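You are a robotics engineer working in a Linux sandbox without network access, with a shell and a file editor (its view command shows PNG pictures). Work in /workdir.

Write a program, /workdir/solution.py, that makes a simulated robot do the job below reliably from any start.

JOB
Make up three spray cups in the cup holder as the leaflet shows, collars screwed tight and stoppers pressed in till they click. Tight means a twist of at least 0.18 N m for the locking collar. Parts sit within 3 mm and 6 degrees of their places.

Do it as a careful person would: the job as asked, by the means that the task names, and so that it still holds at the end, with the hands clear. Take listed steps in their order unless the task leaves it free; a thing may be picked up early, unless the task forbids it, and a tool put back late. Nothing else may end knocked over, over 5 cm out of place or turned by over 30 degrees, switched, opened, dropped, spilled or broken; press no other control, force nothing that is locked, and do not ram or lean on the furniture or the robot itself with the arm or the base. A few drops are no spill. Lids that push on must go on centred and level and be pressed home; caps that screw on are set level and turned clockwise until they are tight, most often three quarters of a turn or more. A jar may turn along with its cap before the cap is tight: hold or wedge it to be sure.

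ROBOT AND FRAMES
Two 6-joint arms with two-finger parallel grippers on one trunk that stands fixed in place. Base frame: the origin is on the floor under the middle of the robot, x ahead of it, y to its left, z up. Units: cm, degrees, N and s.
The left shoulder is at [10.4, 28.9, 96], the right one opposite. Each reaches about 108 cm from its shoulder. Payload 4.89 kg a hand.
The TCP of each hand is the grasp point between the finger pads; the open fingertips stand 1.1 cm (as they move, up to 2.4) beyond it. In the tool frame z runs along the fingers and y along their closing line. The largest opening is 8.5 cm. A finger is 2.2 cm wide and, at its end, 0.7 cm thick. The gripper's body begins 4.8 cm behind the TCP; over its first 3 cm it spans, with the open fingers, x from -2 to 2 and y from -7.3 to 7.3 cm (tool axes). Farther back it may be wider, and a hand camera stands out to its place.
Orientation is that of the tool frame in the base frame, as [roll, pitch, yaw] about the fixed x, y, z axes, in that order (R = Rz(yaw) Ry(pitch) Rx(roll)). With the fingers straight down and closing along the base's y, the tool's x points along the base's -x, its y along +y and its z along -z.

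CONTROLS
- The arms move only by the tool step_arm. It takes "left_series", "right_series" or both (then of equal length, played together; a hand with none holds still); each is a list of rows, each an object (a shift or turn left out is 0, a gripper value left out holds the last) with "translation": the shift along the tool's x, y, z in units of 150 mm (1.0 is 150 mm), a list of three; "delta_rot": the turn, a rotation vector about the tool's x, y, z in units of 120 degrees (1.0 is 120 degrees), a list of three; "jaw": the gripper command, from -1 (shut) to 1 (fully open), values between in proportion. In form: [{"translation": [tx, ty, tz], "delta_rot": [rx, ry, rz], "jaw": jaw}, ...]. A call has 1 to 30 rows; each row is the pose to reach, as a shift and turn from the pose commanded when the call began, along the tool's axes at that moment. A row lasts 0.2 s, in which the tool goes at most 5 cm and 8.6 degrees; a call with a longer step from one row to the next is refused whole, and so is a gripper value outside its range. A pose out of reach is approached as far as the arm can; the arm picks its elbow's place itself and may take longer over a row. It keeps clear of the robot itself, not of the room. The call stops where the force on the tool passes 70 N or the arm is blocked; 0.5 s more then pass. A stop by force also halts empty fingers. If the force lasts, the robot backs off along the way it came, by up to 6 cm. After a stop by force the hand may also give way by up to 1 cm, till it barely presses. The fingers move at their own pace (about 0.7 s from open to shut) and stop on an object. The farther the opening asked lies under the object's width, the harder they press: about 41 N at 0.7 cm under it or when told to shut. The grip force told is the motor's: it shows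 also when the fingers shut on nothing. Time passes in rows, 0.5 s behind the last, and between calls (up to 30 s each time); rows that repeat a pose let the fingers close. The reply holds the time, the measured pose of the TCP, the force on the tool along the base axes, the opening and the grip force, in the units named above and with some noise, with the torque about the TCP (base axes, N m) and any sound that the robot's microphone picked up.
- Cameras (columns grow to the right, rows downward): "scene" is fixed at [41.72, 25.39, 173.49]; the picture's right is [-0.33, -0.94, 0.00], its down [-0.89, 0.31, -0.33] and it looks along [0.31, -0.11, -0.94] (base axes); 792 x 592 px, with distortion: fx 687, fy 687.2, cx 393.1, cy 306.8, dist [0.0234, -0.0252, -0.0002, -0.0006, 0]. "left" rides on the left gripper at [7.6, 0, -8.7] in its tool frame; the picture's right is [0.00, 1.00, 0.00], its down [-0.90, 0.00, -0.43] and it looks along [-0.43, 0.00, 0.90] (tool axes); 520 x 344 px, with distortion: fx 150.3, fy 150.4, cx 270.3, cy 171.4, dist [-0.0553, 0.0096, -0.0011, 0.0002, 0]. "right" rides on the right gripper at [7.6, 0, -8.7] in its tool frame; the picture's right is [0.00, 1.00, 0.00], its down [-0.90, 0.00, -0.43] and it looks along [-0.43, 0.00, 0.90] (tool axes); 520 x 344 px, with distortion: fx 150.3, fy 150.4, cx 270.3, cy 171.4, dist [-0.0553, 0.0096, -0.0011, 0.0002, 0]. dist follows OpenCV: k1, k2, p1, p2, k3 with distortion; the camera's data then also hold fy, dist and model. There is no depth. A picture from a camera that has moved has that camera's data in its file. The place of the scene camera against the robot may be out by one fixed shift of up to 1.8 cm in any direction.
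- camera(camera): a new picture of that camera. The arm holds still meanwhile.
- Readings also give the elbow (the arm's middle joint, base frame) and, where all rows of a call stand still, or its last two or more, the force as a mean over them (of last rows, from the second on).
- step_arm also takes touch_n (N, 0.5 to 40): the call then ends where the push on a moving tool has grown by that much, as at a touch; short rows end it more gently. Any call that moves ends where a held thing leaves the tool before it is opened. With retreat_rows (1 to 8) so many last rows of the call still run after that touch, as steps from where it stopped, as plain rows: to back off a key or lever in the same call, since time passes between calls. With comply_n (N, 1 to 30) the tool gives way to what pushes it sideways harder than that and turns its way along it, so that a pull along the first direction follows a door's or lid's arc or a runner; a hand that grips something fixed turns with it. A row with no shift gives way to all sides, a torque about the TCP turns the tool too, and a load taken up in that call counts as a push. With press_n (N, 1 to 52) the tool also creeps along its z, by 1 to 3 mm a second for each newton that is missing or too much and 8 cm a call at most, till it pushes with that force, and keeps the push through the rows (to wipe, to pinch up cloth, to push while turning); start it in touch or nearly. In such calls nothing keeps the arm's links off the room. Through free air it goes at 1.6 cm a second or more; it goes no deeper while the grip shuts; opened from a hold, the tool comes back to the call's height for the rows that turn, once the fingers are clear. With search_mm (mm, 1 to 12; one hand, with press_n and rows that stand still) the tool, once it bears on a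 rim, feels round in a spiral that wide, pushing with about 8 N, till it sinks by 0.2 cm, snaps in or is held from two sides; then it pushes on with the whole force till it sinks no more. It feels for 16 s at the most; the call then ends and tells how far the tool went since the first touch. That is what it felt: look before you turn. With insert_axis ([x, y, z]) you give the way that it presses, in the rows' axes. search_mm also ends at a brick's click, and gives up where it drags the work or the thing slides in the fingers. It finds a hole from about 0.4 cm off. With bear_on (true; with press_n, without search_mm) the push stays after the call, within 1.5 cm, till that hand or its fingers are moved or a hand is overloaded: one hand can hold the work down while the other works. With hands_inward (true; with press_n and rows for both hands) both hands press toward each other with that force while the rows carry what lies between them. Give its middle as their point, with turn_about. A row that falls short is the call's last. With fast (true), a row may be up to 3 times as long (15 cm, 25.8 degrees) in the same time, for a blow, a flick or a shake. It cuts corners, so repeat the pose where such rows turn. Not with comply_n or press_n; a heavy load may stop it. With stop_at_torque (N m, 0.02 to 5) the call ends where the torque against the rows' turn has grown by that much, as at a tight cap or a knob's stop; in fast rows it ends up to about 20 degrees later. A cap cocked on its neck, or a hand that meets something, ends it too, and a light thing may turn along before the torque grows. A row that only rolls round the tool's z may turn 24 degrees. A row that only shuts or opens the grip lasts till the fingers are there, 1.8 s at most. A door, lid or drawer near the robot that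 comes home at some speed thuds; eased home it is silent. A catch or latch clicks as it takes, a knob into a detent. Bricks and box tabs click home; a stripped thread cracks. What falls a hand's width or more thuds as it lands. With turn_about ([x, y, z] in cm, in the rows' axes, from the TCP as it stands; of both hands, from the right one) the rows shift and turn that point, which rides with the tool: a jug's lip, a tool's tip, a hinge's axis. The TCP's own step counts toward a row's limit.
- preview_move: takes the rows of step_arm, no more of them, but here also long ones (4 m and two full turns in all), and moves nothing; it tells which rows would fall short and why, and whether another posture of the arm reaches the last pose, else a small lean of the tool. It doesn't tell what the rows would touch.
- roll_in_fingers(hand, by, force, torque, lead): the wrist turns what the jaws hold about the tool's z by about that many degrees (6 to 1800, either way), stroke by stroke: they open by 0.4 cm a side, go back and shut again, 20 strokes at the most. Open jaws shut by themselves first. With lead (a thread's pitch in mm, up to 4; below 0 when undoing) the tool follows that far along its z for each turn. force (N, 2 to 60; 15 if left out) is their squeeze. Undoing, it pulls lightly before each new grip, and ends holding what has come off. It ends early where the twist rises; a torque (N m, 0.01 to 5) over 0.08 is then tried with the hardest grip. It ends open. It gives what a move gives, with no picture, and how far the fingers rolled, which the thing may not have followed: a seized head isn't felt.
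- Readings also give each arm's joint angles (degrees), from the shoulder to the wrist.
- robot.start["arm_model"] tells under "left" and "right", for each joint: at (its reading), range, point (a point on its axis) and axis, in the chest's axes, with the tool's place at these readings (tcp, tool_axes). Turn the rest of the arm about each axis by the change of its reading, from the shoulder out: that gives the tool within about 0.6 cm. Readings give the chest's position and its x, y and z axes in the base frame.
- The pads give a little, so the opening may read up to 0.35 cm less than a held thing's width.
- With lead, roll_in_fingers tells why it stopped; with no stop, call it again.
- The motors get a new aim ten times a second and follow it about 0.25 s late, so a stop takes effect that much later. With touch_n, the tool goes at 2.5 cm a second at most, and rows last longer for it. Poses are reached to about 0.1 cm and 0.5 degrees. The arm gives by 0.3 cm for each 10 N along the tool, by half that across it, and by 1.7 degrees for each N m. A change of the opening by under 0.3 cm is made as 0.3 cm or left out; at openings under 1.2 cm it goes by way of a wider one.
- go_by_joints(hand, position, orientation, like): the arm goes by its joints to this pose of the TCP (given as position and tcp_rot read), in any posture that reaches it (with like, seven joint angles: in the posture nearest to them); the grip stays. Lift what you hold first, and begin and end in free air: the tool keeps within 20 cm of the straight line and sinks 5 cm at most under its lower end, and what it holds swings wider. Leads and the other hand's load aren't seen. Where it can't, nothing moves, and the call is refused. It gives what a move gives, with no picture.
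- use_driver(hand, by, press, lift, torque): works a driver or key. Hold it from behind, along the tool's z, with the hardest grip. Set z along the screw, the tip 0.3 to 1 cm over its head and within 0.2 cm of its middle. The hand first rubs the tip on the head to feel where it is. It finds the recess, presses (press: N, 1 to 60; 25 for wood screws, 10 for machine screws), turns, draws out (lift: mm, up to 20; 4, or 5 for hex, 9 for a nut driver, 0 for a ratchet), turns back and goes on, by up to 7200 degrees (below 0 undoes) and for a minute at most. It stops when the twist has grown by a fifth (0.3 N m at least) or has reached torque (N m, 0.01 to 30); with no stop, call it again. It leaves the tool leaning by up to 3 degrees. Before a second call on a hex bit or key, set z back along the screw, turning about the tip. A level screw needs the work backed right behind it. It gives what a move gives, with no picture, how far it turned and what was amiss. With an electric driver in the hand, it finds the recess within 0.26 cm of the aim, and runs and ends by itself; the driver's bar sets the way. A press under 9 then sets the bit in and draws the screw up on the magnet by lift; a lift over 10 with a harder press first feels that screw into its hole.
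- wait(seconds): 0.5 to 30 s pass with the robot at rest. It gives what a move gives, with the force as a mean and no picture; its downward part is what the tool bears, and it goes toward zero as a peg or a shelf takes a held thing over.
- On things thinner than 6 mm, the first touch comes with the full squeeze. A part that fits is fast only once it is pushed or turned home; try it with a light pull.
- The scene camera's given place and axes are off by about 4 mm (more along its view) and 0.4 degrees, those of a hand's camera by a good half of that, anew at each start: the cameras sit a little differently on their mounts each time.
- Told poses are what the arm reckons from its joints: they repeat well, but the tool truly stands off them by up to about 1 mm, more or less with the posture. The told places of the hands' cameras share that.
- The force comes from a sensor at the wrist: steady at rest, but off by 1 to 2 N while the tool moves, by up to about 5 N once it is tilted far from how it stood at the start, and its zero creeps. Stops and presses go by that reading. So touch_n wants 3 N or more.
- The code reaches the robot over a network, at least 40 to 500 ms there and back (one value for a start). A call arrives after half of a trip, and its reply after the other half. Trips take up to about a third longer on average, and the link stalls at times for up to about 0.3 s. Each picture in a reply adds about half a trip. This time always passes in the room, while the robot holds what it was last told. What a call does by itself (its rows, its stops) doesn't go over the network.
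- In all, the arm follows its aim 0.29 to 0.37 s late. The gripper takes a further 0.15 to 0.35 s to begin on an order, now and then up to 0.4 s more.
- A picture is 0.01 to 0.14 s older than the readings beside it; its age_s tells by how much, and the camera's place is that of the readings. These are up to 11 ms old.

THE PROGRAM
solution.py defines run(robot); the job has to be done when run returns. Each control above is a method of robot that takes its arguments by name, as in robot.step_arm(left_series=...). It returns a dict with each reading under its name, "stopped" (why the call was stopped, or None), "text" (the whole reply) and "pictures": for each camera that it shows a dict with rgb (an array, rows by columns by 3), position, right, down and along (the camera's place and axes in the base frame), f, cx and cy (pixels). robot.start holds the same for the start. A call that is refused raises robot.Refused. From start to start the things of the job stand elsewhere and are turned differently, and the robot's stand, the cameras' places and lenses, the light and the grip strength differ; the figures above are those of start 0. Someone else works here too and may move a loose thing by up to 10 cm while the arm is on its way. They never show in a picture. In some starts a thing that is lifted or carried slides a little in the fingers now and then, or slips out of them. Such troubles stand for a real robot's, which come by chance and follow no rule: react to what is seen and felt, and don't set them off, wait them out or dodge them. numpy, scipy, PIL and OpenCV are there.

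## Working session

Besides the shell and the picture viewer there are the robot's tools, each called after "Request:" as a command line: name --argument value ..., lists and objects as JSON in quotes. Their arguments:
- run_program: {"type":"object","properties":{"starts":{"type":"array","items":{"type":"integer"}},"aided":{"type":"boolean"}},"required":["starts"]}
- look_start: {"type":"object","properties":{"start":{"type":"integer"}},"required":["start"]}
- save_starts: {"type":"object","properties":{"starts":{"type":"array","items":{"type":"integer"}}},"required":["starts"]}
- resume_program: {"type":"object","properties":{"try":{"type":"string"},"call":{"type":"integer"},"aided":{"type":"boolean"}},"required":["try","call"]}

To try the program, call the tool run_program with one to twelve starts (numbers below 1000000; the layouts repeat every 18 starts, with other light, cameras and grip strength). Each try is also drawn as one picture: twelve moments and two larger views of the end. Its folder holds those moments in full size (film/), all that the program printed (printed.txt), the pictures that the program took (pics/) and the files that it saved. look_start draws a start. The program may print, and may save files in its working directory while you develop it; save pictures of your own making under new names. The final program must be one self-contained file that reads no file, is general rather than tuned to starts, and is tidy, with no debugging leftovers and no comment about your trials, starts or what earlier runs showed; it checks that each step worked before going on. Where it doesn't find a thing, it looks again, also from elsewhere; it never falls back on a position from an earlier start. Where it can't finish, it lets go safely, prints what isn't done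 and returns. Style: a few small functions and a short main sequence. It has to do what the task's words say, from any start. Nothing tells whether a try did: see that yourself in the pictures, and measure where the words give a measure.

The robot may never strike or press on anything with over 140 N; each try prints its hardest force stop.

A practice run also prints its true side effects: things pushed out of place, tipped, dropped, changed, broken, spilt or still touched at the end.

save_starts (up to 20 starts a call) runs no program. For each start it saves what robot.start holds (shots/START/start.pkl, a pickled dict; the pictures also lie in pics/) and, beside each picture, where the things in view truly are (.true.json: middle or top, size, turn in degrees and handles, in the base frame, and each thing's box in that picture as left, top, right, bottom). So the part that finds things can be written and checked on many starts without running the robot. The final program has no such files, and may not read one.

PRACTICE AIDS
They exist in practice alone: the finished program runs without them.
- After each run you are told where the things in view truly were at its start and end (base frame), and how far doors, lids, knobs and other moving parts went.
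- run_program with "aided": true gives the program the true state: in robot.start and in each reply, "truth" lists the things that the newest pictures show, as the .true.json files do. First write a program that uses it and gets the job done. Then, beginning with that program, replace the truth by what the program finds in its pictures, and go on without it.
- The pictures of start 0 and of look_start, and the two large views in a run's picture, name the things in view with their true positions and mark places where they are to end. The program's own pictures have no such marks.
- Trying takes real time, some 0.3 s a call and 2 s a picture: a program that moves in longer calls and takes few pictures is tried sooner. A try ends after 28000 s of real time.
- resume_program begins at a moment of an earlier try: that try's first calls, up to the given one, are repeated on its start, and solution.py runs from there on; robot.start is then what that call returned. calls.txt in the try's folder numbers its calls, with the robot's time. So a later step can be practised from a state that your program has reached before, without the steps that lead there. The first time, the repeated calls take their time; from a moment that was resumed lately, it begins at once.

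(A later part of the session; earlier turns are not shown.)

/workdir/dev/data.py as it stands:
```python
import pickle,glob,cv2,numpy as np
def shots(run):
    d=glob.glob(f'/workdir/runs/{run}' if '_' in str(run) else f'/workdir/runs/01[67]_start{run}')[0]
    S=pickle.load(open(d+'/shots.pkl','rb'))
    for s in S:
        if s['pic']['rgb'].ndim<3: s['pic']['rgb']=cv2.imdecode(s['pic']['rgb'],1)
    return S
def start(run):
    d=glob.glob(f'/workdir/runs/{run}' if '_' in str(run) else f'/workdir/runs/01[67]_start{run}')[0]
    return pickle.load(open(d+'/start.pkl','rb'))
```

```bash
cd /workdir && cat src/d_part.py src/e_map.py
```

```text
# ---------------------------------------------------------------- the parts

@dataclass(eq=False)
class Solid:
    """A box, or a cylinder round its third axis, given by its middle, half sizes and axes."""
    centre: np.ndarray
    half: list
    axes: np.ndarray
    round: bool = False

    def gaps(self, points):
        """How far the points lie outside, across the third axis and along it."""
        x, y, z = np.moveaxis(abs((points - self.centre) @ self.axes), -1, 0)
        across = np.hypot(x, y) - self.half[1] if self.round else np.maximum(x - self.half[0], y - self.half[1])
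        return across, z - self.half[2]

    def distance(self, points):
        return np.maximum(*self.gaps(points))


@dataclass(frozen=True)
class Kind:
    """A kind of part: a stack of cone slices (low height, low radius, high height, high radius)."""
    name: str
    colour: str
    slices: tuple
    rests: tuple
    hole: float = 0.0

    @property
    def height(self):
        return self.slices[-1][2]

    @property
    def radius(self):
        return np.max(np.array(self.slices)[:, 1::2])


CUP = Kind("cup", "pale", ((0, 2.17, 7.2, 2.5),), (0, 87.4, 180))
LINER = Kind("liner", "pale", ((0, 1.85, 6.65, 2.15), (6.65, 2.5, 6.8, 2.5)), (0, 84.4, 180))
LID = Kind("lid", "teal", ((0, 1.95, 0.67, 1.95), (0.67, 2.46, 0.8, 2.47), (0.8, 1.92, 1.8, 1.92),
                           (1.8, 1.92, 2.25, 0.85), (2.25, 0.85, 3.6, 0.85)), (0, 120))
COLLAR = Kind("collar", "yellow", ((0, 2.84, 1.55, 2.95),), (0, 180), hole=1.95)
STOPPER = Kind("stopper", "red", ((0, 0.35, 0.12, 0.5), (0.12, 0.5, 0.8, 0.53), (0.8, 0.53, 1.08, 0.87), (1.08, 0.87, 1.4, 0.69),
                                  (1.4, 0.69, 2.36, 0.69), (2.36, 0.69, 2.48, 0.55)), (0, 99, 180))
SOCKET = Kind("socket", "dark", ((0, 0.95, 0.8, 0.95),), (0,))
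KINDS = CUP, LINER, LID, COLLAR, STOPPER
RESTING = 2, 2, 0.08, 0.5, 0.5, 40


@dataclass(eq=False)
class Part:
    """A part with the middle of its lower end and its axis; match tells how well it fitted the pictures."""
    kind: Kind
    foot: np.ndarray
    axis: np.ndarray
    match: float = 0.0
    views: tuple = ()

    @property
    def centre(self):
        return self.foot + self.axis * self.kind.height / 2

    @property
    def tilt(self):
        return angle(self.axis, UP)

    @property
    def lowest(self):
        height, radius = np.reshape(self.kind.slices, (-1, 2)).T
        return self.foot[2] + np.min(height * self.axis[2] - radius * norm(self.axis[:2]))

    @property
    def solids(self):
        return [Solid(self.foot + (low + high) / 2 * self.axis, [0, max(radii), (high - low) / 2], frame(self.axis), True)
                for low, high, *radii in np.array(self.kind.slices)[:, [0, 2, 1, 3]]]

    def moved(self, position, axes):
        return Part(self.kind, position + axes @ self.foot, axes @ self.axis)

    def within(self, position, axes):
        return Part(self.kind, (self.foot - position) @ axes, self.axis @ axes)

    def resting(self, level):
        return replace(self, foot=self.foot + (level - self.lowest) * UP)

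    def settled(self, level):
        """The part in the nearest pose in which it can rest on level ground."""
        tilt = min(self.kind.rests, key=lambda rest: abs(rest - self.tilt))
        axis = turn(tilt * frame(self.axis)[:, 1]) @ UP
        return replace(self, foot=self.centre - axis * self.kind.height / 2, axis=axis).resting(level)

    def hides(self, eye, points):
        """Whether the lines from the eye through the points meet the part."""
        axes = frame(self.axis)
        start, rays = (eye - self.foot) @ axes, (points - eye) @ axes
        low, low_radius, high, high_radius = np.array(self.kind.slices).T[..., None]
        ends = (np.array([low, high]) - start[2]) / (rays[:, 2] + 1e-9)
        nearest = -(rays[:, :2] @ start[:2]) / (np.sum(rays[:, :2] ** 2, 1) + 1e-9)
        x, y, z = np.moveaxis(start + np.array([*ends, np.clip(nearest, ends.min(0), ends.max(0))])[..., None] * rays, -1, 0)
        return (np.hypot(x, y) < low_radius + (high_radius - low_radius) * (z - low) / (high - low)).any((0, 1))

    def outline(self, eye):
        """Points of the outline seen from the eye, and the outward directions there."""
        axes = frame(self.axis)
        start = (eye - self.foot) @ axes
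        spokes = heading(np.arange(0, 360, 10))
        height, radius = np.unique(np.reshape(self.kind.slices, (-1, 2)), axis=0).T[..., None, None]
        rims = radius * spokes + height * UP
        out = unit(np.cross(spokes[:, [1, 0, 2]] * [-1, 1, 0], rims - start))
        points, outward = [rims.reshape(-1, 3)], [(out * np.sign(np.sum(out * spokes, -1))[..., None]).reshape(-1, 3)]
        for low, low_radius, high, high_radius in self.kind.slices:
            slope = (high_radius - low_radius) / (high - low)
            cosine = (low_radius + slope * (start[2] - low)) / (norm(start[:2]) + 1e-9)
            rises = np.arange(0.2, high - low - 0.1, self.kind.radius / 5)[:, None]
            for side in (-1, 1) if abs(cosine) < 1 else ():
                spoke = heading(np.degrees(np.arctan2(start[1], start[0]) + side * np.arccos(cosine)))
                points.append((low_radius + slope * rises) * spoke + (low + rises) * UP)
                outward.append(unit(spoke - slope * UP) + 0 * rises)
        points, outward = self.foot + np.concatenate(points) @ axes.T, np.concatenate(outward) @ axes.T
        shown = ~self.hides(eye, points + 0.02 * outward)
        points, outward = points[shown], outward[shown]
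        if self.kind.hole:
            rim = self.kind.hole * spokes + self.kind.height * UP
            inward = unit(np.cross(rim - start, np.cross(spokes, UP))) * np.sign(start[2])
            through = norm(rim - (rim - start) * self.kind.height / (self.kind.height - start[2])) < 2.4
            points, outward = np.r_[points, self.foot + rim[through] @ axes.T], np.r_[outward, inward[through] @ axes.T]
        return points, outward


def edge_offsets(part, view, reach, others):
    """Outline points, their outward directions, cm per pixel, and the offset and strength of the edge there."""
    points, outward = part.outline(view.position)
    for other in others:
        if norm(other.centre - view.position) < norm(part.centre - view.position):
            shown = ~other.hides(view.position, points + 0.1 * outward)
            points, outward = points[shown], outward[shown]
    pixels = view.pixels(points)
    stride = view.pixels(points + 0.05 * outward) - pixels
    shown = view.at(view.clear, pixels + 2 * unit(stride)) > 0.9
    points, outward, pixels, stride = points[shown], outward[shown], pixels[shown], stride[shown]
    steps = np.arange(-reach - 1.5, reach + 1.6, 0.5)
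    lines = pixels[:, None] + steps[:, None] * unit(stride)[:, None]
    shape, contrast = view.at(view.shapes[part.kind.colour], lines), view.at(view.contrasts[part.kind.colour], lines)
    falls, steps = np.maximum(shape[:, :-6] - shape[:, 6:], 0), steps[3:-3]
    near = abs(steps - steps[(falls * np.exp(-0.5 * (steps / reach) ** 2)).argmax(1), None]) < 2.1
    slopes = (contrast[:, 2:-4] - contrast[:, 4:-2]) * near
    weights = np.maximum(slopes - 0.5 * slopes.max(1, keepdims=True), 0) + 1e-9 * near
    return points, outward, 0.05 / (norm(stride) + 1e-9), weights @ steps / weights.sum(1), (falls * near).max(1)


def fit(part, views, slack=(2, 2, 2, 40, 40, 40), axes=np.eye(3), reaches=(6, 5, 4, 3, 3, 3), others=()):
    """The part moved onto its outline in the views; slack is the shift and turn expected along the axes."""
    basis = np.eye(7)
    basis[:3, :3] = basis[3:6, 3:6] = axes
    prior = basis @ np.diag(np.array([*slack[:3], *np.radians(slack[3:]), 0.3]) ** -2.0) @ basis.T
    moved = np.zeros(7)
    for reach in reaches:
        points, outward, size, offset, strength = map(
            np.concatenate, zip(*(edge_offsets(part, view, reach, others) for view in views)))
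        slopes = np.c_[np.c_[outward, np.cross(points - part.centre, outward)] / size[:, None], np.ones(len(size))]
        errors, step = offset - moved[6], np.zeros(7)
        for spread in (reach / 2, reach / 4, reach / 5):
            weights = strength ** 2 / (1 + ((errors - slopes @ step) / spread) ** 2)
            step = np.linalg.solve(slopes.T * weights @ slopes + prior, slopes.T * weights @ errors - prior @ moved)
        moved += step
        axis = turn(np.degrees(step[3:6])) @ part.axis
        agreement = strength * np.exp(-((errors - slopes @ step) / 0.8) ** 2)
        part = Part(part.kind, part.centre + step[:3] - axis * part.kind.height / 2, axis,
                    agreement @ size ** -2 / (np.sum(size ** -2) + 1e-9) * min(len(size) / 15, 1), tuple(views))
    return part


def poses(kind, centre, level, tilts):
    """A part of this kind standing about that place, at these tilts and turned every way."""
    for tilt in tilts:
        for bearing in range(0, 360, 45) if tilt % 180 else [0]:
            axis = turn(tilt * heading(bearing)) @ UP
            yield Part(kind, centre - axis * kind.height / 2, axis).resting(level)


def whiteness(part, views):
    """How much brighter than its surroundings the part's mouth and upper side are."""
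    spokes = heading(np.arange(0, 360, 10))
    rim = part.foot + (2.2 * spokes + part.kind.height * UP) @ frame(part.axis).T
    side = part.centre + np.outer(np.linspace(-2.5, 2.5, 36), part.axis) + 2 * UP
    rises = []
    for view in views:
        on, around = view.pixels(rim if part.tilt < 45 else side), view.pixels(part.centre + 7 * spokes)
        shown = view.at(view.clear, on) > 0.9
        ground = view.at(view.clear * view.colours["ground"], around) > 0.7
        if shown.sum() > 18 and ground.sum() > 5:
            level = view.bright + 0.35 * view.colours["wood"]
            rises.append(np.percentile(view.at(view.bright, on)[shown], 40) - np.median(view.at(level, around)[ground]))
    return np.median(rises) if rises else np.nan


def gone(part, view):
    """Whether the view shows bare ground where the part was."""
    points, outward = part.outline(view.position)
    pixels = view.pixels(points - 0.4 * outward)
    pixels = pixels[view.at(view.clear, pixels) > 0.9]
    return len(pixels) > 15 and np.mean(view.at(view.colours["ground"], pixels) > 0.75) > 0.4


def identify(kinds, centre, level, views, others=(), *guesses):
    """The part, in the pose that fits best, which the views show about that place; resting poses are preferred."""
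    tries = [fit(part, views[:3], (1, 1, 0.3, 5, 5, 20), reaches=(8, 5, 3), others=others)
             for kind in kinds for part in (*guesses, *poses(kind, centre, level, kind.rests))]
    tries.sort(key=lambda part: -part.match)
    best = [part for kind in kinds for part in [p for p in tries if p.kind is kind][:3]]
    resting = max((fit(part.settled(level), views, RESTING, others=others) for part in best), key=lambda p: p.match)
    free = max((fit(part, views, others=others) for part in best), key=lambda p: p.match)
    identify.all = resting, free
    leans = free.match - 0.08 > resting.match and free.lowest > BENCH - 0.4
    return free if leans and (resting.match < 0.45 or free.kind is not STOPPER) else resting


# ---------------------------------------------------------------- the bench

def find_ends(views, middle):
    """The x of the bench's front edge and the y of its left end, where the wall is."""
    points = lattice(middle[0] + np.arange(-40, 8, 0.5), middle[1] + np.arange(-15, 75, 0.5), [BENCH])[:, :, 0]
    ground = votes(views, points, "ground") / (sum(v.at(v.clear, v.pixels(points)) for v in views) + 0.01) > 0.75
    front = np.argmax(ground[:, :100].mean(1) > 0.6)
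    return points[front, 0, 0], points[0, np.flatnonzero(ground[front:].mean(0) > 0.4)[-1], 1]


def find_boards(views, middle, front):
    cells = lattice(np.arange(front, middle[0] + 25, 0.2), middle[1] + np.arange(-60, 60, 0.2), [BOARD])[:, :, 0]
    wood = ndimage.binary_opening(votes(views, cells, "wood") > 0.6 * votes(views, cells, "ground") + 0.2, iterations=2)
    labels, count = ndimage.label(ndimage.binary_dilation(wood, iterations=12))
    for label in range(1, count + 1):
        if np.sum(wood & (labels == label)) > 2500:
            centre, size, bearing = cv2.minAreaRect(cells[wood & (labels == label)][:, :2].astype(np.float32))
            yield Solid(np.array([*centre, BENCH]), [size[0] / 2, size[1] / 2, BOARD - BENCH], turn(bearing * UP))


def find_leaflet(views, middle):
    """The leaflet, which stands behind the holder and leans back."""
    points = lattice(middle[0] + np.arange(5.5, 25, 0.1), middle[1] + np.arange(-16, 11.0), [BENCH])[:, :, 0]
    covered = votes(views, points, "pale") > 3 * votes(views, points, "ground")
    feet = points[ndimage.minimum_filter1d(covered, 8, axis=0, origin=-4).argmax(0), np.arange(points.shape[1])]
    slope, start = stats.siegelslopes(feet[:, 0], feet[:, 1])
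    foot = np.array([start + slope * middle[1], middle[1], BENCH])
    axes = turn(-np.degrees(np.arctan(slope)) * UP) @ turn([0, 27, 0])
    face = lattice([0], np.arange(-40, 40, 0.2), np.arange(6, 14.0))[0]
    covered = votes(views, foot + face @ axes.T, "ground") < 0.5 * votes(views, foot + face @ axes.T, "pale")
    labels = ndimage.label(ndimage.binary_closing(covered.mean(1) > 0.4, iterations=8))[0]
    right, left = face[labels == labels[len(face) // 2], 0, 1][[0, -1]]
    return Solid(foot + axes @ [8, (left + right) / 2, 10], [8, (left - right) / 2, 20.5], axes)


class Bench:
    """What stands where: the fixed things, the loose parts, and the parts that are in the holder."""

    def __init__(self, rings, views):
        self.rings, self.middle = rings, rings[1]
        self.front, self.wall = find_ends(views, self.middle)
        self.leaflet = find_leaflet(views, self.middle)
        self.boards = list(find_boards(views, self.middle, self.front))
        way = unit(rings[2] - rings[0])
        self.plate = Solid(self.middle * [1, 1, 0] + BENCH * UP, [12.5, 4.5, PLATE - BENCH], np.c_[way, np.cross(UP, way), UP])
        self.floors = [Solid(np.array([self.front + 100, 0, 0]), [100, 200, BENCH], np.eye(3)), self.plate, *self.boards]
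        self.fixed = [Solid(np.array([0, self.wall + 100, 0]), [200, 100, 200], np.eye(3)), self.leaflet,
                      *(Solid(ring - UP, [0, 2.75, 1.15], np.eye(3), True) for ring in rings)]
        self.loose, self.sockets, self.stacks = [], [], [[], [], []]

    @property
    def parts(self):
        return self.loose + self.sockets + sum(self.stacks, [])

    def solids(self, without=()):
        """All that stands on the floors."""
        return self.fixed + [solid for part in self.parts if part not in without for solid in part.solids]

    def stack_at(self, part):
        return self.stacks[norm(self.rings - part.foot).argmin()]

    def level(self, points):
        """The height of the floor under the points."""
        return np.max([np.where(floor.gaps(points)[0] < 0, floor.centre[2] + floor.half[2], BENCH) for floor in self.floors], 0)

    def top(self, index):
        return max([RING + 0.15] + [part.foot[2] + part.kind.height for part in self.stacks[index]])

    def support(self, points):
        """The height of the floor or the stack under the points."""
        return np.max([self.level(points)] + [self.top(index) * (norm(points[..., :2] - ring[:2]) < 3)
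                                              for index, ring in enumerate(self.rings) if self.stacks[index]], 0)

    def traces(self, kind, views):
        """Points over the bench, and whether the views show something of that kind's colour at them."""
        cells = lattice(np.arange(self.front + 0.6, self.middle[0] + 22, 0.4),
                        np.arange(self.middle[1] - 56, self.wall - 1.5, 0.4), [0])[:, :, 0]
        level = self.support(cells)
        cells[..., 2] = level + min(kind.radius, 0.6 * kind.height)
        coloured, bare = (votes(views, cells, colour) for colour in (kind.colour, "wood" if kind is SOCKET else "ground"))
        solid = (coloured > 1.2) & (coloured > (4 if kind.colour == "pale" else 2) * bare)
        solid &= (self.leaflet.distance(cells) > 1) & ((self.plate.gaps(cells)[0] > 0) | (kind.colour != "pale"))
        return cells, solid & ((level == BOARD) | (kind is not SOCKET))

    def find(self, kinds, views, found):
        """Adds the parts of these kinds, all of one colour, that the views show."""
        kind = kinds[0]
        cells, solid = self.traces(kind, views)
        spread = norm(lattice(*[np.arange(-7, 8) * 0.4] * 2))
        stamp = (spread >= kind.hole) & (spread < 0.9 * kind.radius)
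        for _ in range(25):
            rivals = [p for p in found if p.kind.colour == kind.colour or (kind is SOCKET and p.kind is not STOPPER)]
            for body in sum((part.solids for part in rivals), []):
                solid[solid] = body.distance(cells[solid]) > 0.3 * kind.radius
            share = ndimage.gaussian_filter(cv2.filter2D(solid * 1.0, -1, stamp / stamp.sum()), 0.7)
            if share.max() < 0.3:
                break
            centre = cells.reshape(-1, 3)[share.argmax()]
            nearest = sorted(views, key=lambda view: norm(view.position - centre) + 50 * (not view.shows(centre)))[:5]
            part = identify(kinds, centre, self.support(centre), nearest, found)
            if kind is CUP:
                part = identify([LINER if whiteness(part, nearest) > 0.25 else CUP], part.centre, self.support(centre), nearest, found)
            solid &= norm(cells - centre) > 0.9 * kind.radius
            part.all = identify.all; part.share=share.max(); part.white=whiteness(part,nearest)
            if part.match > 0.36 and part.centre[0] > self.front and self.leaflet.distance(part.centre) > 0.7 * kind.radius and all(
                    norm(part.centre - p.centre) > 0.6 * (kind.radius + p.kind.radius) for p in rivals):
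                found.append(part)

    def find_parts(self, views):
        found = sum(self.stacks, [])
        for kinds in (CUP,), (LID,), (COLLAR,), (STOPPER,), (SOCKET,):
            self.find(kinds, views, found)
        self.loose = [part for part in found if part.kind is not SOCKET and part not in sum(self.stacks, [])]
        self.sockets = [part for part in found if part.kind is SOCKET]

    @property
    def complete(self):
        return all(sum(part.kind is kind for part in self.parts) >= 3 for kind in KINDS)
```

```bash
cd /workdir && cat src/f_plan.py src/g_job.py
```

```text
# ---------------------------------------------------------------- grips and ways

@dataclass(frozen=True)
class Grip:
    """A hold on a part: the fingers' lean from its axis, how far their tips reach past the axis and at what
    height, the width between the pads, the hand's turn about the fingers, and how much it is to be avoided."""
    lean: float
    past: float
    height: float
    width: float
    twist: float = 0
    cost: float = 0

    def poses(self, part):
        """The tool's positions and axes for this hold, from all round the part."""
        around = frame(part.axis) @ turn(np.outer(np.arange(0, 360, 10), UP))
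        axes = around @ turn([0, -self.lean, 0]) @ DOWN @ turn([0, 0, self.twist])
        return part.foot + around @ [self.past, 0, self.height] - tip_length(self.width) * axes[..., 2], axes


def from_above(width, *rows):
    """Holds from which a part can be set upright; the steeper the better."""
    return [Grip(lean, past, height, width, twist, lean / 30) for lean, past, height in rows for twist in (0, 180)]


def from_aside(depth, *rows, twist=0):
    """Holds for a part that lies, in which the pads' corners reach so deep past its axis."""
    return [Grip(lean, depth - 1.1 * abs(np.cos(np.radians(lean))), height, width, twist + flip, cost)
            for lean, height, width, cost in rows for flip in (0, 180)]


GRIPS = {
    CUP: from_above(5, (0, 0, 6), (15, 0, 6.1), (30, 0.2, 6.2), (45, 0.4, 6.2), (55, 0.6, 6.3))
    + from_aside(1.3, (70, 3.5, 4.75, 0.3), (87, 3.8, 4.75, 0), (105, 4.5, 4.75, 0.3), (120, 4.5, 4.75, 0.5), (135, 1.5, 4.5, 0.5)),
    LINER: from_above(5, (0, 0, 6), (15, 0, 6), (30, 0.2, 6), (45, 0.4, 6), (55, 0.6, 6.1))
    + from_aside(1.2, (70, 3.5, 4.1, 0.3), (84, 3.8, 4.1, 0), (105, 4.5, 4.1, 0.3), (120, 4.5, 4.1, 0.5), (135, 1.5, 3.9, 0.5)),
    LID: from_above(1.7, (0, 0, 2.6), (15, 0, 2.7), (30, 0.2, 2.85), (45, 0.35, 3.1)) + from_aside(1, (85, 1.2, 4.95, 0)),
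    COLLAR: from_above(5.8, (0, 0, 0.4), (15, 0.1, 0.55), (30, 0.3, 0.8), (45, 0.5, 1.05)) + from_aside(1, (122, 0.5, 5.8, 0)),
    STOPPER: from_above(1.4, (0, 0, 1.45), (15, 0, 1.55), (30, -0.1, 1.65), (45, -0.2, 1.55))
    + from_aside(0.62, (99, 2.45, 1.4, 0), (99, 1.5, 1.75, 0.3), (99, 0.5, 1.75, 0.6), (75, 0.3, 1.75, 0.6), (120, 1.9, 1.75, 0.5),
                 (140, 1.6, 1.75, 0.5)) + from_aside(0.7, (99, 1.24, 2.5, 2), twist=90),
}
SLACK, BACK = 0.9, 5.0


def hand_shape(opening, load=None):
    """Balls (middles in the tool frame, radii) that stand for the hand and for what it carries."""
    boxes = finger_boxes(opening) + [((6.3, 9.9), (-1.8, 1.8), (-11.6, -8)), ((-6, -3.7), (-2, 2), (-12, -8))]
    balls = [[0, 0, z, 4.5] for z in (-12.5, -15, -18, -21)]
    for box in boxes:
        behind = tip_length(opening) - box[2][1]
        step, margin = (0.55, 0) if behind < 0.1 else (1.2, 0.1) if behind < 1 else (2, 0.4)
        balls += lattice(*(np.linspace(a, b, round((b - a) / step) + 1) for a, b in box), [margin]).reshape(-1, 4).tolist()
    for height, radius in np.reshape(load.kind.slices, (-1, 2)) if load else ():
        rim = load.foot + (radius * heading(np.arange(0, 360, 30)) + height * UP) @ frame(load.axis).T
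        balls += np.pad(rim, ((0, 0), (0, 1))).tolist()
    return np.array(balls)


def clearance(arm, positions, axes, shape, solids):
    """For each pose, the least gap between the solids and the hand or wrist."""
    end, link = arm.wrist(positions, axes[..., 2])
    centre = positions - 24.2 * axes[..., 2]
    points = np.concatenate([positions[:, None] + shape[:, :3] @ axes.transpose(0, 2, 1),
                             np.stack([centre, centre - 10 * link, end], 1)], 1)
    radii = np.r_[shape[:, 3], 6, 6, 6]
    near = [solid for solid in solids if solid.distance(positions).min() < 25 or solid.distance(end).min() < 12]
    return np.min([(solid.distance(points) - radii).min(1) for solid in near], 0, initial=20)


def ways(bench, arms, part, grips, without=()):
    """For each arm and grip that can hold the part as it stands: the cost and the tool's pose of the best way."""
    solids, best = bench.solids([part, *without]), {}
    for arm, grip in itertools.product(arms, grips):
        positions, axes = grip.poses(part)
        free = arm.reaches(positions, axes) & arm.reaches(positions + 8 * UP, axes)
        free &= arm.reaches(positions - BACK * axes[..., 2], axes) & (abs(axes[:, 2, 1]) < 0.5)
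        if not free.any() or (part.foot[1] - bench.middle[1]) * arm.side < -14:
            continue
        positions, axes = positions[free], axes[free]
        shape = hand_shape(grip.width + SLACK) + [0, 0, tip_length(grip.width) - tip_length(grip.width + SLACK), 0]
        gap = clearance(arm, positions, axes, shape, solids)
        costs = (grip.cost + angle(axes[..., 2], -UP) / 60 + 2 * abs(axes[:, 2, 1]) + abs(arm.roll(positions, axes)) / 300
                 + ramp(arm.stretch(positions, axes[..., 2]), 72, 80) + 2 * ramp(gap, 0.5, 0) + 0.5 * ramp(gap, 2.5, 0))
        costs[(gap < 0.05) | (clearance(arm, positions, axes, shape, bench.floors) < 0.08)] = np.inf
        if costs.min() < np.inf:
            best[arm, grip] = costs.min(), (positions[costs.argmin()], axes[costs.argmin()])
    return best


@dataclass
class Move:
    """A way to carry a part to a goal, with the tool's poses at both ends."""
    cost: float
    arm: Arm
    grip: Grip
    part: Part
    goal: Part
    start: tuple
    end: tuple


def moves(part, starts, goal, ends):
    return [Move(starts[key][0] + ends[key][0], *key, part, goal, starts[key][1], ends[key][1]) for key in starts if key in ends]


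def free_spots(bench, part, near):
    """Level places with room round them where the part can be laid down, the nearest first and well apart."""
    spots = lattice(np.arange(bench.front + 8, bench.middle[0] + 6, 2), bench.middle[1] + np.arange(-40, 41, 2), [0]).reshape(-1, 3)
    spots[:, 2] = bench.level(spots)
    level = np.ptp(bench.level(spots[:, None] + 4.5 * heading(np.arange(0, 360, 30))), axis=1) == 0
    room = np.min([solid.distance(spots + 0.5 * UP) for solid in bench.solids([part])], 0)
    spots = spots[level & (room > part.kind.height / 2 + 2.5) & (spots[:, 2] != PLATE)]
    while len(spots):
        spot = spots[norm(spots - near).argmin()]
        spots = spots[norm(spots - spot) > 7]
        yield spot


def plan(bench, arms, parts, seat):
    """The best move of one of the parts to the seat or, failing that, to a place from which it can go there."""
    grips, below = GRIPS[seat.kind], bench.stack_at(seat)
    ends = ways(bench, arms, seat, grips, below)
    options = [move for part in parts for move in moves(part, ways(bench, arms, part, {g for _, g in ends}), seat, ends)]
    for part in () if options else parts:
        starts = ways(bench, arms, part, grips)
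        useful = {grip for _, grip in [*starts, *ends]}
        for spot in itertools.islice(free_spots(bench, part, seat.foot - [11, 0, 0]), 8 if starts else 0):
            for goal in poses(part.kind, spot, spot[2], LAID[part.kind]):
                between = ways(bench, arms, goal, useful, [part])
                onward = min([move.cost for move in moves(goal, between, seat, ends)], default=np.inf)
                options += [replace(move, cost=move.cost + onward) for move in moves(part, starts, goal, between)]
            if any(move.cost < np.inf for move in options):
                break
    options = [move for move in options if move.cost < np.inf]
    if not options:
        raise Trouble(f"no way to bring a {seat.kind.name} to the holder")
    return min(options, key=lambda move: move.cost)


def resting_place(bench, arm):
    """A pose on the bench, and the tool's axes, in which the arm can set down what it carries."""
    for spot in itertools.islice(free_spots(bench, arm.load, bench.middle + [-11, 8 * arm.side, 0]), 8):
        options = [(cost, goal, pose[1]) for goal in poses(arm.load.kind, spot, spot[2], LAID[arm.load.kind])
                   for cost, pose in ways(bench, [arm], goal, [arm.hold]).values()]
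        if options:
            return min(options, key=lambda option: option[0])[1:]
    raise Trouble("no place to set the part down")


def route(bench, arm, end, opening):
    """The poses at which a clear way to the end pose bends: it rises, goes across above the parts and comes down."""
    shape = hand_shape(opening, arm.load)
    solids = bench.solids() + [Solid(np.zeros(3), [300, 300, 82.4], np.eye(3))]
    for height in np.arange(84, 112, 1.5):
        bends = [arm.drawn_in(np.maximum(position, [-np.inf, -np.inf, height]), axes) for position, axes in (arm.pose, end)]
        positions, axes = map(np.array, zip(bends[0], *arm.path(*bends, 1.5)))
        if clearance(arm, positions, axes, shape, solids).min() > 0.8:
            return bends
    raise Trouble(f"no clear way for the {arm.name} arm")


# ---------------------------------------------------------------- the job

SEAT = {CUP: 75.0, LINER: 75.5, LID: 81.6, COLLAR: 81.72, STOPPER: 84.45}
LAID = {CUP: (87.4, 0), LINER: (84.4, 0), LID: (0, 30), COLLAR: (0, 60), STOPPER: (99,)}
# What shows from above on a stack of 0 to 4 parts: the height, the bright and dark radii, and the least contrast.
MARKS = [(RING, RING_RADII, 0.3), (82.2, (2.42, 2.2, 2.68), 0.08), (82.3, (2.3, 1.95, 2.65), 0.35)] + [(85.2, (0.63, 0.41), 0.2)] * 2
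ABOVE = Grip(0, -7.6, 3.5, 6, 180), Grip(20, -3.7, 3.5, 6, 180, 0.3)
SWEEPS = ((-6, 19), (-6, 38), (5, 38), (5, 19)), ((-14, 30), (-1, 41), (1, 28), (2, 6), (-12, 4))
TIGHT = 0.3


class Job:
    """The steps of the job, done with both arms."""

    def __init__(self, robot):
        readings = dict(robot.start)
        self.arms = [Arm(robot, name, readings) for name in ("left", "right")]
        self.bench, self.tops = None, {}

    def other(self, arm):
        return self.arms[arm is self.arms[0]]

    def go(self, arm, position, axes, opening=None):
        """Takes the hand to the pose through free air."""
        bends = route(self.bench, arm, (position, axes), max(opening or 0, arm.opening)) if self.bench else ()
        for pose in *bends, (position, axes):
            if arm.off(*pose) > 0.25 or (opening is not None and abs(opening - arm.opening) > 0.3):
                stopped = arm.move(*pose, opening)
                if stopped or (arm.load and not arm.holds):
                    raise Trouble(stopped or "the part slipped out")
        if arm.off(position, axes) > 0.6:
            raise Trouble(f"the {arm.name} arm fell short")

    def park(self, arm):
        """Takes the hand out of the other's way."""
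        self.go(arm, arm.rings[1] * [1, 1, 0] + [-10, 38 * arm.side, 98], DOWN)

    def sweep(self, arm, offsets):
        """Views of the arm's side of the bench."""
        views = []
        for x, y in offsets:
            self.go(arm, *arm.drawn_in(arm.rings[1] * [1, 1, 0] + [x, y * arm.side, 96], DOWN), 8.5)
            views.append(arm.look())
        self.park(arm)
        return views

    def calibrate(self, arm):
        """Finds the holder and calibrates the arm's camera on its rings; returns the first view."""
        for x, y in (75, 18), (62, 8), (82, 5):
            self.go(arm, *arm.drawn_in(np.array([x, y * arm.side, 106]), DOWN))
            views = [arm.look()]
            rings = find_holder(views[0])
            if rings is not None:
                break
        else:
            raise Trouble("the holder is not in sight")
        place = rings[1] * [1, 1, 0] + [-5, 3 * arm.side, 89]
        self.go(arm, place + 12 * UP, DOWN)
        self.go(arm, place, DOWN)
        for roll in -135, -45, 45, 135:
            arm.roll_to(roll)
            views.append(arm.look())
        arm.roll_to(0)
        arm.mount, arm.rings = calibrate(views, rings)
        self.go(arm, place + 7 * UP, DOWN)
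        return views[0]

    def set_up(self):
        for arm in self.arms:
            self.go(arm, np.array([65, 30 * arm.side, 106]), DOWN, 8.5)
        views = []
        for arm in self.arms:
            views += [self.calibrate(arm), *self.sweep(arm, SWEEPS[0])]
        self.bench = Bench(np.mean([arm.rings for arm in self.arms], 0), views)
        self.bench.find_parts(views)

    def survey(self):
        """Finds the loose parts anew; where one is missing, looks from more places."""
        views = []
        for offsets in SWEEPS:
            for arm in self.arms:
                self.park(self.other(arm))
                views += self.sweep(arm, offsets)
            self.bench.find_parts(views)
            if self.bench.complete:
                return

    def sight(self, arm, index, count):
        """The middle of the top of a stack of so many parts, as the arm sees it from straight above."""
        if (arm, count) not in self.tops.setdefault(index, {}):
            height, *mark = MARKS[count]
            top = Part(CUP, np.r_[arm.rings[index, :2], height], UP)
            options = ways(self.bench, [arm], top, ABOVE)
            if not options:
                raise Trouble("no place from which to look at the holder")
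            self.go(arm, *min(options.values(), key=lambda way: way[0])[1], 7)
            centre = find_ring(arm.look(), top.foot, *mark)
            if centre is None or norm(centre - top.foot) > 0.45:
                raise Trouble("the top of the stack is not as it should be")
            self.tops[index][arm, count] = centre[:2]
        return self.tops[index][arm, count]

    def approach(self, move):
        """Brings the open hand near the part and looks again; tells whether the part lies as it was thought to."""
        bench, arm, part = self.bench, move.arm, move.part
        position, axes = move.start
        self.go(arm, position - BACK * axes[:, 2], axes, min(move.grip.width + 2.5, 8.5))
        view = arm.look()
        others = [other for other in bench.parts if other is not part]
        if fit(part, [view], (0.3, 0.3, 0.3, 5, 5, 5), others=others).match < 0.3:
            raise Trouble(f"the {part.kind.name} is no longer where it was")
        if any(gone(other, view) for other in bench.loose if norm(other.centre - part.centre) < 16):
            raise Trouble("a part has been moved")
        seen = identify([part.kind], part.centre, bench.support(part.centre), [view, *part.views[:3]], others, part)
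        same = norm(seen.centre - part.centre) < 0.6 and angle(seen.axis, part.axis) < 15
        part.foot, part.axis, part.views = seen.foot, seen.axis, seen.views
        return same

    def pick(self, move):
        arm, part, grip = move.arm, move.part, move.grip
        positions, axes = grip.poses(part)
        nearest = np.einsum("nij,ij->n", axes, move.start[1]).argmax()
        position, axes = positions[nearest], axes[nearest]
        arm.move(position - (BACK - 1) * axes[:, 2], axes, grip.width + SLACK)
        if arm.move(position, axes, pace=0.5, touch_n=6):
            raise Trouble(f"the hand met something at the {part.kind.name}")
        arm.grip(grip.width - 0.8)
        if not arm.holds:
            raise Trouble(f"the {part.kind.name} was missed")
        self.bench.loose.remove(part)
        arm.load, arm.hold = part.within(*arm.pose), grip
        arm.shift(2 * UP, pace=1)
        self.check_load(arm)

    def check_load(self, arm):
        """Makes sure that the part is still held, and notes if it has slid in the fingers."""
        if not arm.holds:
            raise Trouble("the part slipped out")
        pose, view = arm.pose, arm.look()
        was, now = (fit(arm.load.moved(*pose), [view], slack, pose[1], reaches) for slack, reaches in (
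            ((0.03, 0.03, 0.03, 0.3, 0.3, 0.3), (3, 3)), ((0.25, 0.03, 0.5, 0.5, 6, 0.5), (14, 10, 6, 4, 3, 3))))
        self.dbg = was, now
        if now.match > max(was.match + 0.2, 0.35):
            arm.load = now.within(*pose)

    def over(self, arm, goal, height, axes):
        """The tool's pose, near these axes, that holds the load so high above its goal."""
        axes = swing(axes @ arm.load.axis, goal.axis) @ axes
        return goal.foot + height * UP - axes @ arm.load.foot, axes

    def lower(self, arm, goal, rise, axes):
        """Lowers the load from so high above the goal until it touches; tells how far above the goal it is."""
        self.check_load(arm)
        arm.move(*self.over(arm, goal, rise, axes))
        if not arm.move(*self.over(arm, goal, 1, axes), pace=0.5, touch_n=5):
            arm.move(*self.over(arm, goal, -0.25, axes), pace=0.14, touch_n=4)
        if not arm.holds:
            raise Trouble("the part slipped out")
        return arm.load.moved(*arm.pose).foot[2] - goal.foot[2]

    def place(self, arm, goal, rise, axes):
        """Sets the load down at the goal, lets go and backs off."""
        for _ in range(3):
            self.go(arm, *self.over(arm, goal, rise, axes)) if _ == 0 else arm.move(*self.over(arm, goal, rise, axes), pace=1)
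            if self.lower(arm, goal, rise, axes) < 0.45:
                break
        else:
            arm.move(*self.over(arm, goal, rise, axes), pace=1)
            raise Trouble(f"the {goal.kind.name} does not go in")
        arm.grip(arm.hold.width + SLACK)
        arm.load = None
        arm.shift(UP - BACK * arm.pose[1][:, 2], pace=2)

    def lay_down(self, arm, goal, axes):
        """Sets the load down on the bench, to be taken up again."""
        self.place(arm, goal, 2, axes)
        self.bench.loose.append(identify([goal.kind], goal.centre, self.bench.level(goal.centre), [arm.look()]))

    def bring(self, kind, index):
        """Moves a part of this kind to the stack or nearer to that end; tells whether it is in the stack."""
        bench, count = self.bench, KINDS.index(kind)
        seat = Part(kind, np.r_[bench.rings[index, :2], SEAT[kind]], UP)
        move = plan(bench, self.arms, [part for part in bench.loose if part.kind is kind], seat)
        arm = move.arm
        self.park(self.other(arm))
        if move.goal is seat:
            seat.foot[:2] = self.sight(arm, index, count) if count else arm.rings[index, :2]
        if not self.approach(move):
            return False
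        self.pick(move)
        if move.goal is not seat:
            self.lay_down(arm, move.goal, move.end[1])
            return False
        drop = 1.25 + 1.1 * np.sin(np.radians(move.grip.lean)) if kind is LINER else 0
        self.tops[index] = {}
        self.place(arm, replace(seat, foot=seat.foot + drop * UP), bench.top(index) + 1.3 - SEAT[kind] - drop, move.end[1])
        bench.stacks[index].append(seat)
        try:
            if kind is STOPPER:
                self.press(index)
            elif kind is COLLAR:
                self.screw(index)
            else:
                self.sight(arm, index, count + 1)
        except Trouble:
            bench.stacks[index].pop()
            raise
        return True

    def install(self, kind, index):
        for _ in range(12):
            try:
                if self.bring(kind, index):
                    return
            except Trouble as trouble:
                print(f"{kind.name} {index + 1}: {trouble}; looking again")
                self.let_go()
                self.survey()
        raise Trouble(f"{kind.name} {index + 1} could not be put in place")

    def let_go(self):
        """Sets down what a hand still carries and backs both hands off."""
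        self.tops = {}
        for arm in self.arms:
            if arm.load and arm.holds:
                self.lay_down(arm, *resting_place(self.bench, arm))
            arm.load = None
            if arm.holds and arm.opening > 1:
                arm.grip(arm.opening + 1.2)
            if arm.pose[0][2] < 88:
                arm.shift(-4 * arm.pose[1][:, 2], touch_n=15)

    def turner(self, index):
        """The arm that comes straight down on the stack with most ease; the other is sent out of its way."""
        arm = min(self.arms, key=lambda arm: arm.stretch(arm.rings[index] + 10 * UP, -UP))
        self.park(self.other(arm))
        return arm

    def turn_collar(self, arm, place, roll, work):
        """Grips the collar with the last joint at that angle, does the work, lets go and gives the work's result."""
        arm.roll_to(roll)
        if arm.move(place, arm.axes_at(place, -UP, roll), pace=0.5, touch_n=8):
            raise Trouble("the hand met something at the collar")
        arm.grip(0)
        if not 5.5 < arm.opening < 6.1:
            raise Trouble("the collar is not on its cup")
        result = work()
        arm.grip(7)
        arm.move(place + 2.6 * UP, arm.axes_at(place, -UP, arm.roll(*arm.pose)))
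        return result

    def tighten(self, arm, degrees):
        """Turns until the collar resists, then a little further; tells whether the twist was enough."""
        rest = arm.read("moment")[2]
        if arm.spin(degrees, 2, stop_at_torque=0.25):
            for _ in range(4):
                arm.spin(2.5, 1)
                if abs(arm.read("moment")[2] - rest) > TIGHT:
                    return True
        return False

    def screw(self, index):
        """Runs the collar down with one hand, then tightens it while the other holds the cup."""
        arm = self.turner(index)
        helper = self.other(arm)
        place = np.r_[self.sight(arm, index, 4), 84.05]
        self.tops[index] = {}
        self.go(arm, place + 2.6 * UP, arm.axes_at(place, -UP, 0), 7)
        for degrees in 325, 160:
            self.turn_collar(arm, place, -165, lambda: arm.spin(degrees, 14, press_n=13, stop_at_torque=0.3))
        bearing = -10 * helper.side
        far = arm.roll(place, turn((bearing + 180) * UP) @ DOWN)
        first, last = max(((max(far + k - 35, -168), min(far + k + 35, 168)) for k in (-360, 0, 360)), key=np.diff)
        arm.roll_to(first)
        axes = turn(bearing * UP) @ turn([0, -58, 0]) @ DOWN
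        hold = place + helper.rings[index] - arm.rings[index] - 5.35 * UP + 0.3 * heading(bearing) - 2.2 * axes[:, 2]
        self.go(helper, hold - 12 * axes[:, 2], axes, 6.2)
        if helper.move(hold - 5.5 * axes[:, 2], axes) or helper.move(hold, axes, pace=0.5, touch_n=8):
            raise Trouble("the hand met something at the cup")
        helper.grip(0)
        tight = any(self.turn_collar(arm, place, first, lambda: self.tighten(arm, min(last - first - 10, 58))) for _ in range(16))
        helper.grip(6.2)
        helper.shift(-12 * axes[:, 2], pace=2)
        self.park(helper)
        if not tight:
            raise Trouble("the collar does not get tight")

    def press(self, index):
        """Presses the stopper with the shut fingertips until it clicks."""
        arm = self.turner(index)
        place = np.r_[self.bench.stacks[index][-1].foot[:2], 89.35]
        self.go(arm, place + 1.5 * UP, arm.axes_at(place, -UP, 0), 0)
        touched = arm.shift(-2.1 * UP, pace=0.2, touch_n=4)
        for force in (25, 34, 44) if touched else ():
            if sum(arm.snaps for arm in self.arms) <= sum(len(stack) == 5 for stack in self.bench.stacks) - 1:
                arm.step([{}] * 8, press_n=force)
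        arm.shift(5 * UP)
        if sum(arm.snaps for arm in self.arms) < sum(len(stack) == 5 for stack in self.bench.stacks):
            raise Trouble("the stopper did not click")


def run(robot):
    job = Job(robot)
    try:
        job.set_up()
        for kind in KINDS:
            for index in (0, 1, 2) if kind in (CUP, LINER) else (2, 1, 0):
                job.install(kind, index)
        for arm in job.arms:
            job.park(arm)
    except Trouble as trouble:
        print("Not finished:", trouble)
```

```bash
cd /workdir && cat dev/hooks.py dev/wrap.py dev/off.py dev/mk.sh dev/shots.py; for s in 40 42 44 48 49; do echo == $s; ls runs/019_start$s; tail -n 12 runs/019_start$s/printed.txt | cut -c1-250; done
```

```text
# ---- dev hooks
np.set_printoptions(precision=2,suppress=True,linewidth=200)
_NAMES={CUP:'outer cup',LINER:'cup liner',LID:'strainer lid',COLLAR:'locking collar',STOPPER:'spout stopper'}
def _t(p):
    c=[t for t in PROXY.truth or [] if t['name']==_NAMES[p.kind]]
    if not c: return '-'
    t=min(c,key=lambda t:norm(p.centre-t['centre'])); return f"err {p.centre-t['centre']} tilt {p.tilt:.0f}/{t['tilt']}"
def _hook(cls,name,before=None,after=None):
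    f=getattr(cls,name) if cls else globals()[name]
    def g(*a,**k):
        old=PROXY.tag; PROXY.tag=name
        if before: before(*a,**k)
        try: r=f(*a,**k)
        finally: PROXY.tag=old
        if after: after(r,*a,**k)
        return r
    setattr(cls,name,g) if cls else globals().__setitem__(name,g)
def _n(*a): PROXY.note(f"t{PROXY.last['clock']:.0f} c{PROXY.n}",*a)
def _pose(arm,p): return f"tilt {angle(p[1][:,2],-UP):.0f} roll {arm.roll(*p):.0f}"
_hook(None,'plan',after=lambda m,*a:_n('PLAN',m.part.kind.name,m.part.centre,f'{m.part.tilt:.0f}',m.arm.name,'lean',m.grip.lean,'tw',m.grip.twist,f'cost {m.cost:.1f}','|',_pose(m.arm,m.start),'->',m.goal.centre,_pose(m.arm,m.end),'' if m.goal is a[3] else 'STAGE'))
_hook(Bench,'find_parts',after=lambda r,b,v:_n('FOUND',' '.join(f"{k.name}:{sum(p.kind is k for p in b.loose)}" for k in KINDS),'sock',len(b.sockets),'minmatch',round(min([p.match for p in b.loose],default=0),2)))
_hook(Job,'sight',after=lambda c,j,arm,i,n:_n('sight',arm.name,i,n,c-arm.rings[i,:2],f'{find_ring.score:.2f}',_t(replace(j.bench.stacks[i][-1],foot=np.r_[c[:2],j.bench.stacks[i][-1].foot[2]])) if j.bench.stacks[i] else arm.rings[i]))
_hook(Job,'approach',after=lambda r,j,m:_n('approach',r,f'{m.part.match:.2f}',_t(m.part)))
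def _ld(j,a):
    PROXY.last['load']=(a.load.kind.name,a.load.foot,a.load.axis); j.pre=a.load
_hook(Job,'check_load',before=_ld,after=lambda r,j,a:_n('load',a.opening,a.read('finger_force'),_t(j.pre.moved(*a.pose)),f'm{j.dbg[0].match:.2f} | fit',_t(j.dbg[1]),f'm{j.dbg[1].match:.2f}','SLID' if a.load is not j.pre else ''))
_hook(Job,'lower',after=lambda r,j,a,g,*k:_n('lowered short',np.round(r,2),'F',a.read('contact_force'),_t(a.load.moved(*a.pose)),'BLOCKED' if r>.45 else ''))
_hook(Job,'tighten',after=lambda r,j,a,d:_n('tighten',r,a.read('moment')[2]))
_hook(Job,'screw',after=lambda r,j,i:_n('screwed',_t(j.bench.stacks[i][-1])))
_hook(Job,'press',after=lambda r,j,i:_n('pressed',_t(j.bench.stacks[i][-1])))
_hook(Job,'survey'); _hook(Job,'set_up'); _hook(Job,'lay_down')
_print=print
def print(*a,**k):
    _print(*a,**k)
    if 'file' not in k: _n('PRINT',*a)


# ---- dev wrapper
import pickle as _pk, time as _time, traceback as _tb
class _Proxy:
    def __init__(s,robot):
        s.r=robot; s.start=robot.start; s.Refused=robot.Refused; s.log=open('log.txt','w'); s.shots=[]; s.last=dict(robot.start); s.n=0; s.truth=robot.start.get('truth'); s.t0=_time.time(); s.tag=''
    def note(s,*a): print('#',*a,file=s.log,flush=True)
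    def __getattr__(s,name):
        def f(**k):
            r=getattr(s.r,name)(**k); s.n+=1
            s.last.update({a:b for a,b in r.items() if a!='pictures'})
            if r.get('truth'): s.truth=r['truth']
            l=s.last
            if name=='camera':
                pic=dict(r['pictures'][k['camera']]); pic['rgb']=cv2.imencode('.png',pic['rgb'])[1]
                s.shots.append(dict({a:b for a,b in l.items() if a not in('pictures','text','arm_model')},pic=pic,cam=k['camera'],n=s.n,tag=s.tag))
                print(s.n,'camera',k['camera'],'shot',len(s.shots)-1,file=s.log,flush=True)
            else:
                hs=[h for h in('left','right') if h+'_series' in k or k.get('hand')==h] or ['left','right']
                extra=[x[:110] for x in r['text'].split('\n') if not x.startswith(('left_','right_','chest','clock','left j','right j'))]
                for h in hs:
                    print(s.n,f"t{l['clock']} r{_time.time()-s.t0:.0f}",h[0].upper(),len(k.get(h+'_series',[])),{a:(np.round(b,2).tolist() if a=='insert_axis' else b) for a,b in k.items() if 'series' not in a} or '',l[h+'_position'],l[h+'_tcp_rot'],'F',l[h+'_contact_force'],'M',l[h+'_moment'],'o',l[h+'_opening'],l[h+'_finger_force'],*extra,file=s.log,flush=True)
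            return r
        return f
_run=run
def run(robot):
    global PROXY
    PROXY=_Proxy(robot)
    try: _run(PROXY)
    finally:
        _pk.dump(PROXY.shots,open('shots.pkl','wb')); _pk.dump({a:b for a,b in robot.start.items() if a!='pictures'},open('start.pkl','wb'))
def tnear(name,xy):
    return min([t for t in PROXY.truth if t['name']==name],key=lambda t:np.hypot(t['centre'][0]-xy[0],t['centre'][1]-xy[1]))
def trel(H,a,tag=''):
    c=tnear('outer cup',H); k=tnear('locking collar',H); l=PROXY.last; h=a.name
    print(tag,'t',l['clock'],'z',l[h+'_position'][2],'yaw',l[h+'_tcp_rot'][2],'F',l[h+'_contact_force'],'Mz',l[h+'_moment'][2],'o',l[h+'_opening'],'cup',c['yaw'],c['tilt'],'col',k['yaw'],k['centre'][2],'rel',(c['yaw']-k['yaw'])%360,(l['stopped'] or '')[:70])
# offline access to the program's code and to saved shots
import sys,glob,types,time; sys.path.insert(0,'/workdir/dev')
from data import *; from mont import mont
exec(compile(''.join(open(f).read() for f in sorted(glob.glob('/workdir/src/*.py'))),'/tmp/all.py','exec')); open('/tmp/all.py','w').write(''.join(open(f).read() for f in sorted(glob.glob('/workdir/src/*.py'))))
np.set_printoptions(precision=2,suppress=True,linewidth=200)
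class Rec:
    def __init__(s,n):
        s.S=shots(n); s.st=start(n); s.rd=dict(s.st); rb=types.SimpleNamespace(start=s.st)
        if 'arm_model' not in s.st: s.st['arm_model']={'left':{'point':[[6,42,0]]},'right':{'point':[[6,-42,0]]}}
        s.arms={k:Arm(rb,k,s.rd) for k in('left','right')}
    def view(s,k):
        sh=s.S[k]; s.rd.update(sh); v=View(sh['pic'],s.arms[sh['cam']]); v.shot=sh; return v
    def views(s,cam,tag): return [s.view(k) for k,sh in enumerate(s.S) if sh['cam']==cam and sh['tag'].startswith(tag)]
def flip(im): return np.ascontiguousarray(im[::-1,::-1])
def classes(v):
    im=np.zeros(v.clear.shape+(3,))
    for k,c in dict(pale=(255,255,255),teal=(0,200,200),yellow=(255,255,0),red=(255,0,0),wood=(120,70,20),dark=(-255,-255,0)).items(): im+=v.colours[k][...,None]*c
    return (np.clip(im,0,255)*(0.3+0.7*v.clear[...,None])).astype(np.uint8)
NAMES={'outer cup':CUP,'cup liner':LINER,'strainer lid':LID,'locking collar':COLLAR,'spout stopper':STOPPER}
def truths(sh): return [t for t in sh['truth'] if t['name'] in NAMES]
def calibrated(n):
    r=Rec(n); hx,hy=r.S[-1]['holder']; r.rings=np.array([[hx,hy+d,RING] for d in(-8.8,0,8.8)])
    for cam in('left','right'): r.arms[cam].mount,r.arms[cam].rings=calibrate(r.views(cam,'first')+r.views(cam,'calib'),r.rings)
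    return r
def draw(v,parts,scale=2,col=(255,0,255)):
    im=cv2.resize(v.lens['rgb'],None,fx=scale,fy=scale,interpolation=cv2.INTER_CUBIC)
    for p in parts:
        for u in v.pixels(p.outline(v.position)[0]): cv2.circle(im,tuple(((u+.5)*scale-.5).round().astype(int).tolist()),0 if scale<3 else 1,col,-1)
    return im
def crop(v,p,half=45,scale=5,parts=None):
    u=v.pixels(p.centre).round().astype(int); im=draw(v,parts if parts is not None else [p],scale)
    im=np.pad(im,((half*scale,)*2,(half*scale,)*2,(0,0)))
    return flip(im[u[1]*scale:(u[1]+2*half)*scale,u[0]*scale:(u[0]+2*half)*scale])
def replay(run):
    r=Rec(run)
    for cam in('left','right'):
        ks=[k for k,sh in enumerate(r.S) if sh['cam']==cam and sh['tag']=='set_up'][:5]; V=[r.view(k) for k in ks]
        r.arms[cam].mount,r.arms[cam].rings=calibrate(V,find_holder(V[0]))
    return r
def pose_of(sh): return np.array(sh[sh['cam']+'_position']),Rotation.from_euler('xyz',sh[sh['cam']+'_tcp_rot'],degrees=True).as_matrix()
cd /workdir; cat src/*.py dev/hooks.py dev/wrap.py > solution.py; python -c "import ast;ast.parse(open('solution.py').read())"; cat src/*.py | wc -l
# usage: shots.py run tag [indices...] : montage of crops round the picture centre
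import sys; exec(open('/workdir/dev/off.py').read())
S=shots(sys.argv[1]); L=[s for s in S if s['tag']==sys.argv[2]]; print(len(L))
if len(sys.argv)>3: L=[L[int(i)] for i in sys.argv[3:]]
mont([flip(s['pic']['rgb'][20:320,120:420]) for s in L[:15]],5 if len(L)>6 else 3,'/workdir/pics/a.png',1 if len(L)>6 else 1.5)
== 40
calls.txt
film
film.png
log.txt
pics
printed.txt
solution.py
cup 1: the cup is no longer where it was; looking again
liner 3: the liner is no longer where it was; looking again
liner 3: the liner is no longer where it was; looking again
liner 3: the liner is no longer where it was; looking again
liner 3: the liner is no longer where it was; looking again
liner 3: the liner is no longer where it was; looking again
liner 3: the liner is no longer where it was; looking again
liner 3: the liner is no longer where it was; looking again
liner 3: the liner is no longer where it was; looking again
liner 3: the liner is no longer where it was; looking again
liner 3: the liner is no longer where it was; looking again
liner 3: the liner is no longer where it was; looking again
== 42
calls.txt
film
film.png
log.txt
pics
printed.txt
solution.py
cup 3: the cup is no longer where it was; looking again
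cup 3: the cup is no longer where it was; looking again
cup 3: the cup is no longer where it was; looking again
cup 3: the cup is no longer where it was; looking again
== 44
calls.txt
film
film.png
log.txt
pics
printed.txt
solution.py
liner 2: the liner is no longer where it was; looking again
liner 2: the liner is no longer where it was; looking again
liner 2: the liner is no longer where it was; looking again
liner 2: the liner is no longer where it was; looking again
liner 2: the liner is no longer where it was; looking again
liner 2: the liner is no longer where it was; looking again
liner 2: the liner is no longer where it was; looking again
== 48
calls.txt
film
film.png
log.txt
pics
printed.txt
shots.pkl
solution.py
start.pkl
liner 3: the liner is no longer where it was; looking again
liner 3: the liner is no longer where it was; looking again
liner 3: the liner is no longer where it was; looking again
liner 3: the liner is no longer where it was; looking again
liner 3: the liner is no longer where it was; looking again
liner 3: the liner is no longer where it was; looking again
liner 3: the liner is no longer where it was; looking again
liner 3: the liner is no longer where it was; looking again
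liner 3: the liner is no longer where it was; looking again
liner 3: the liner is no longer where it was; looking again
liner 3: the liner is no longer where it was; looking again
Not finished: liner 3 could not be put in place
== 49
calls.txt
film
film.png
log.txt
pics
printed.txt
solution.py
cup 3: the cup is no longer where it was; looking again
liner 2: the part slipped out; looking again
liner 2: no way to bring a liner to the holder; looking again
```

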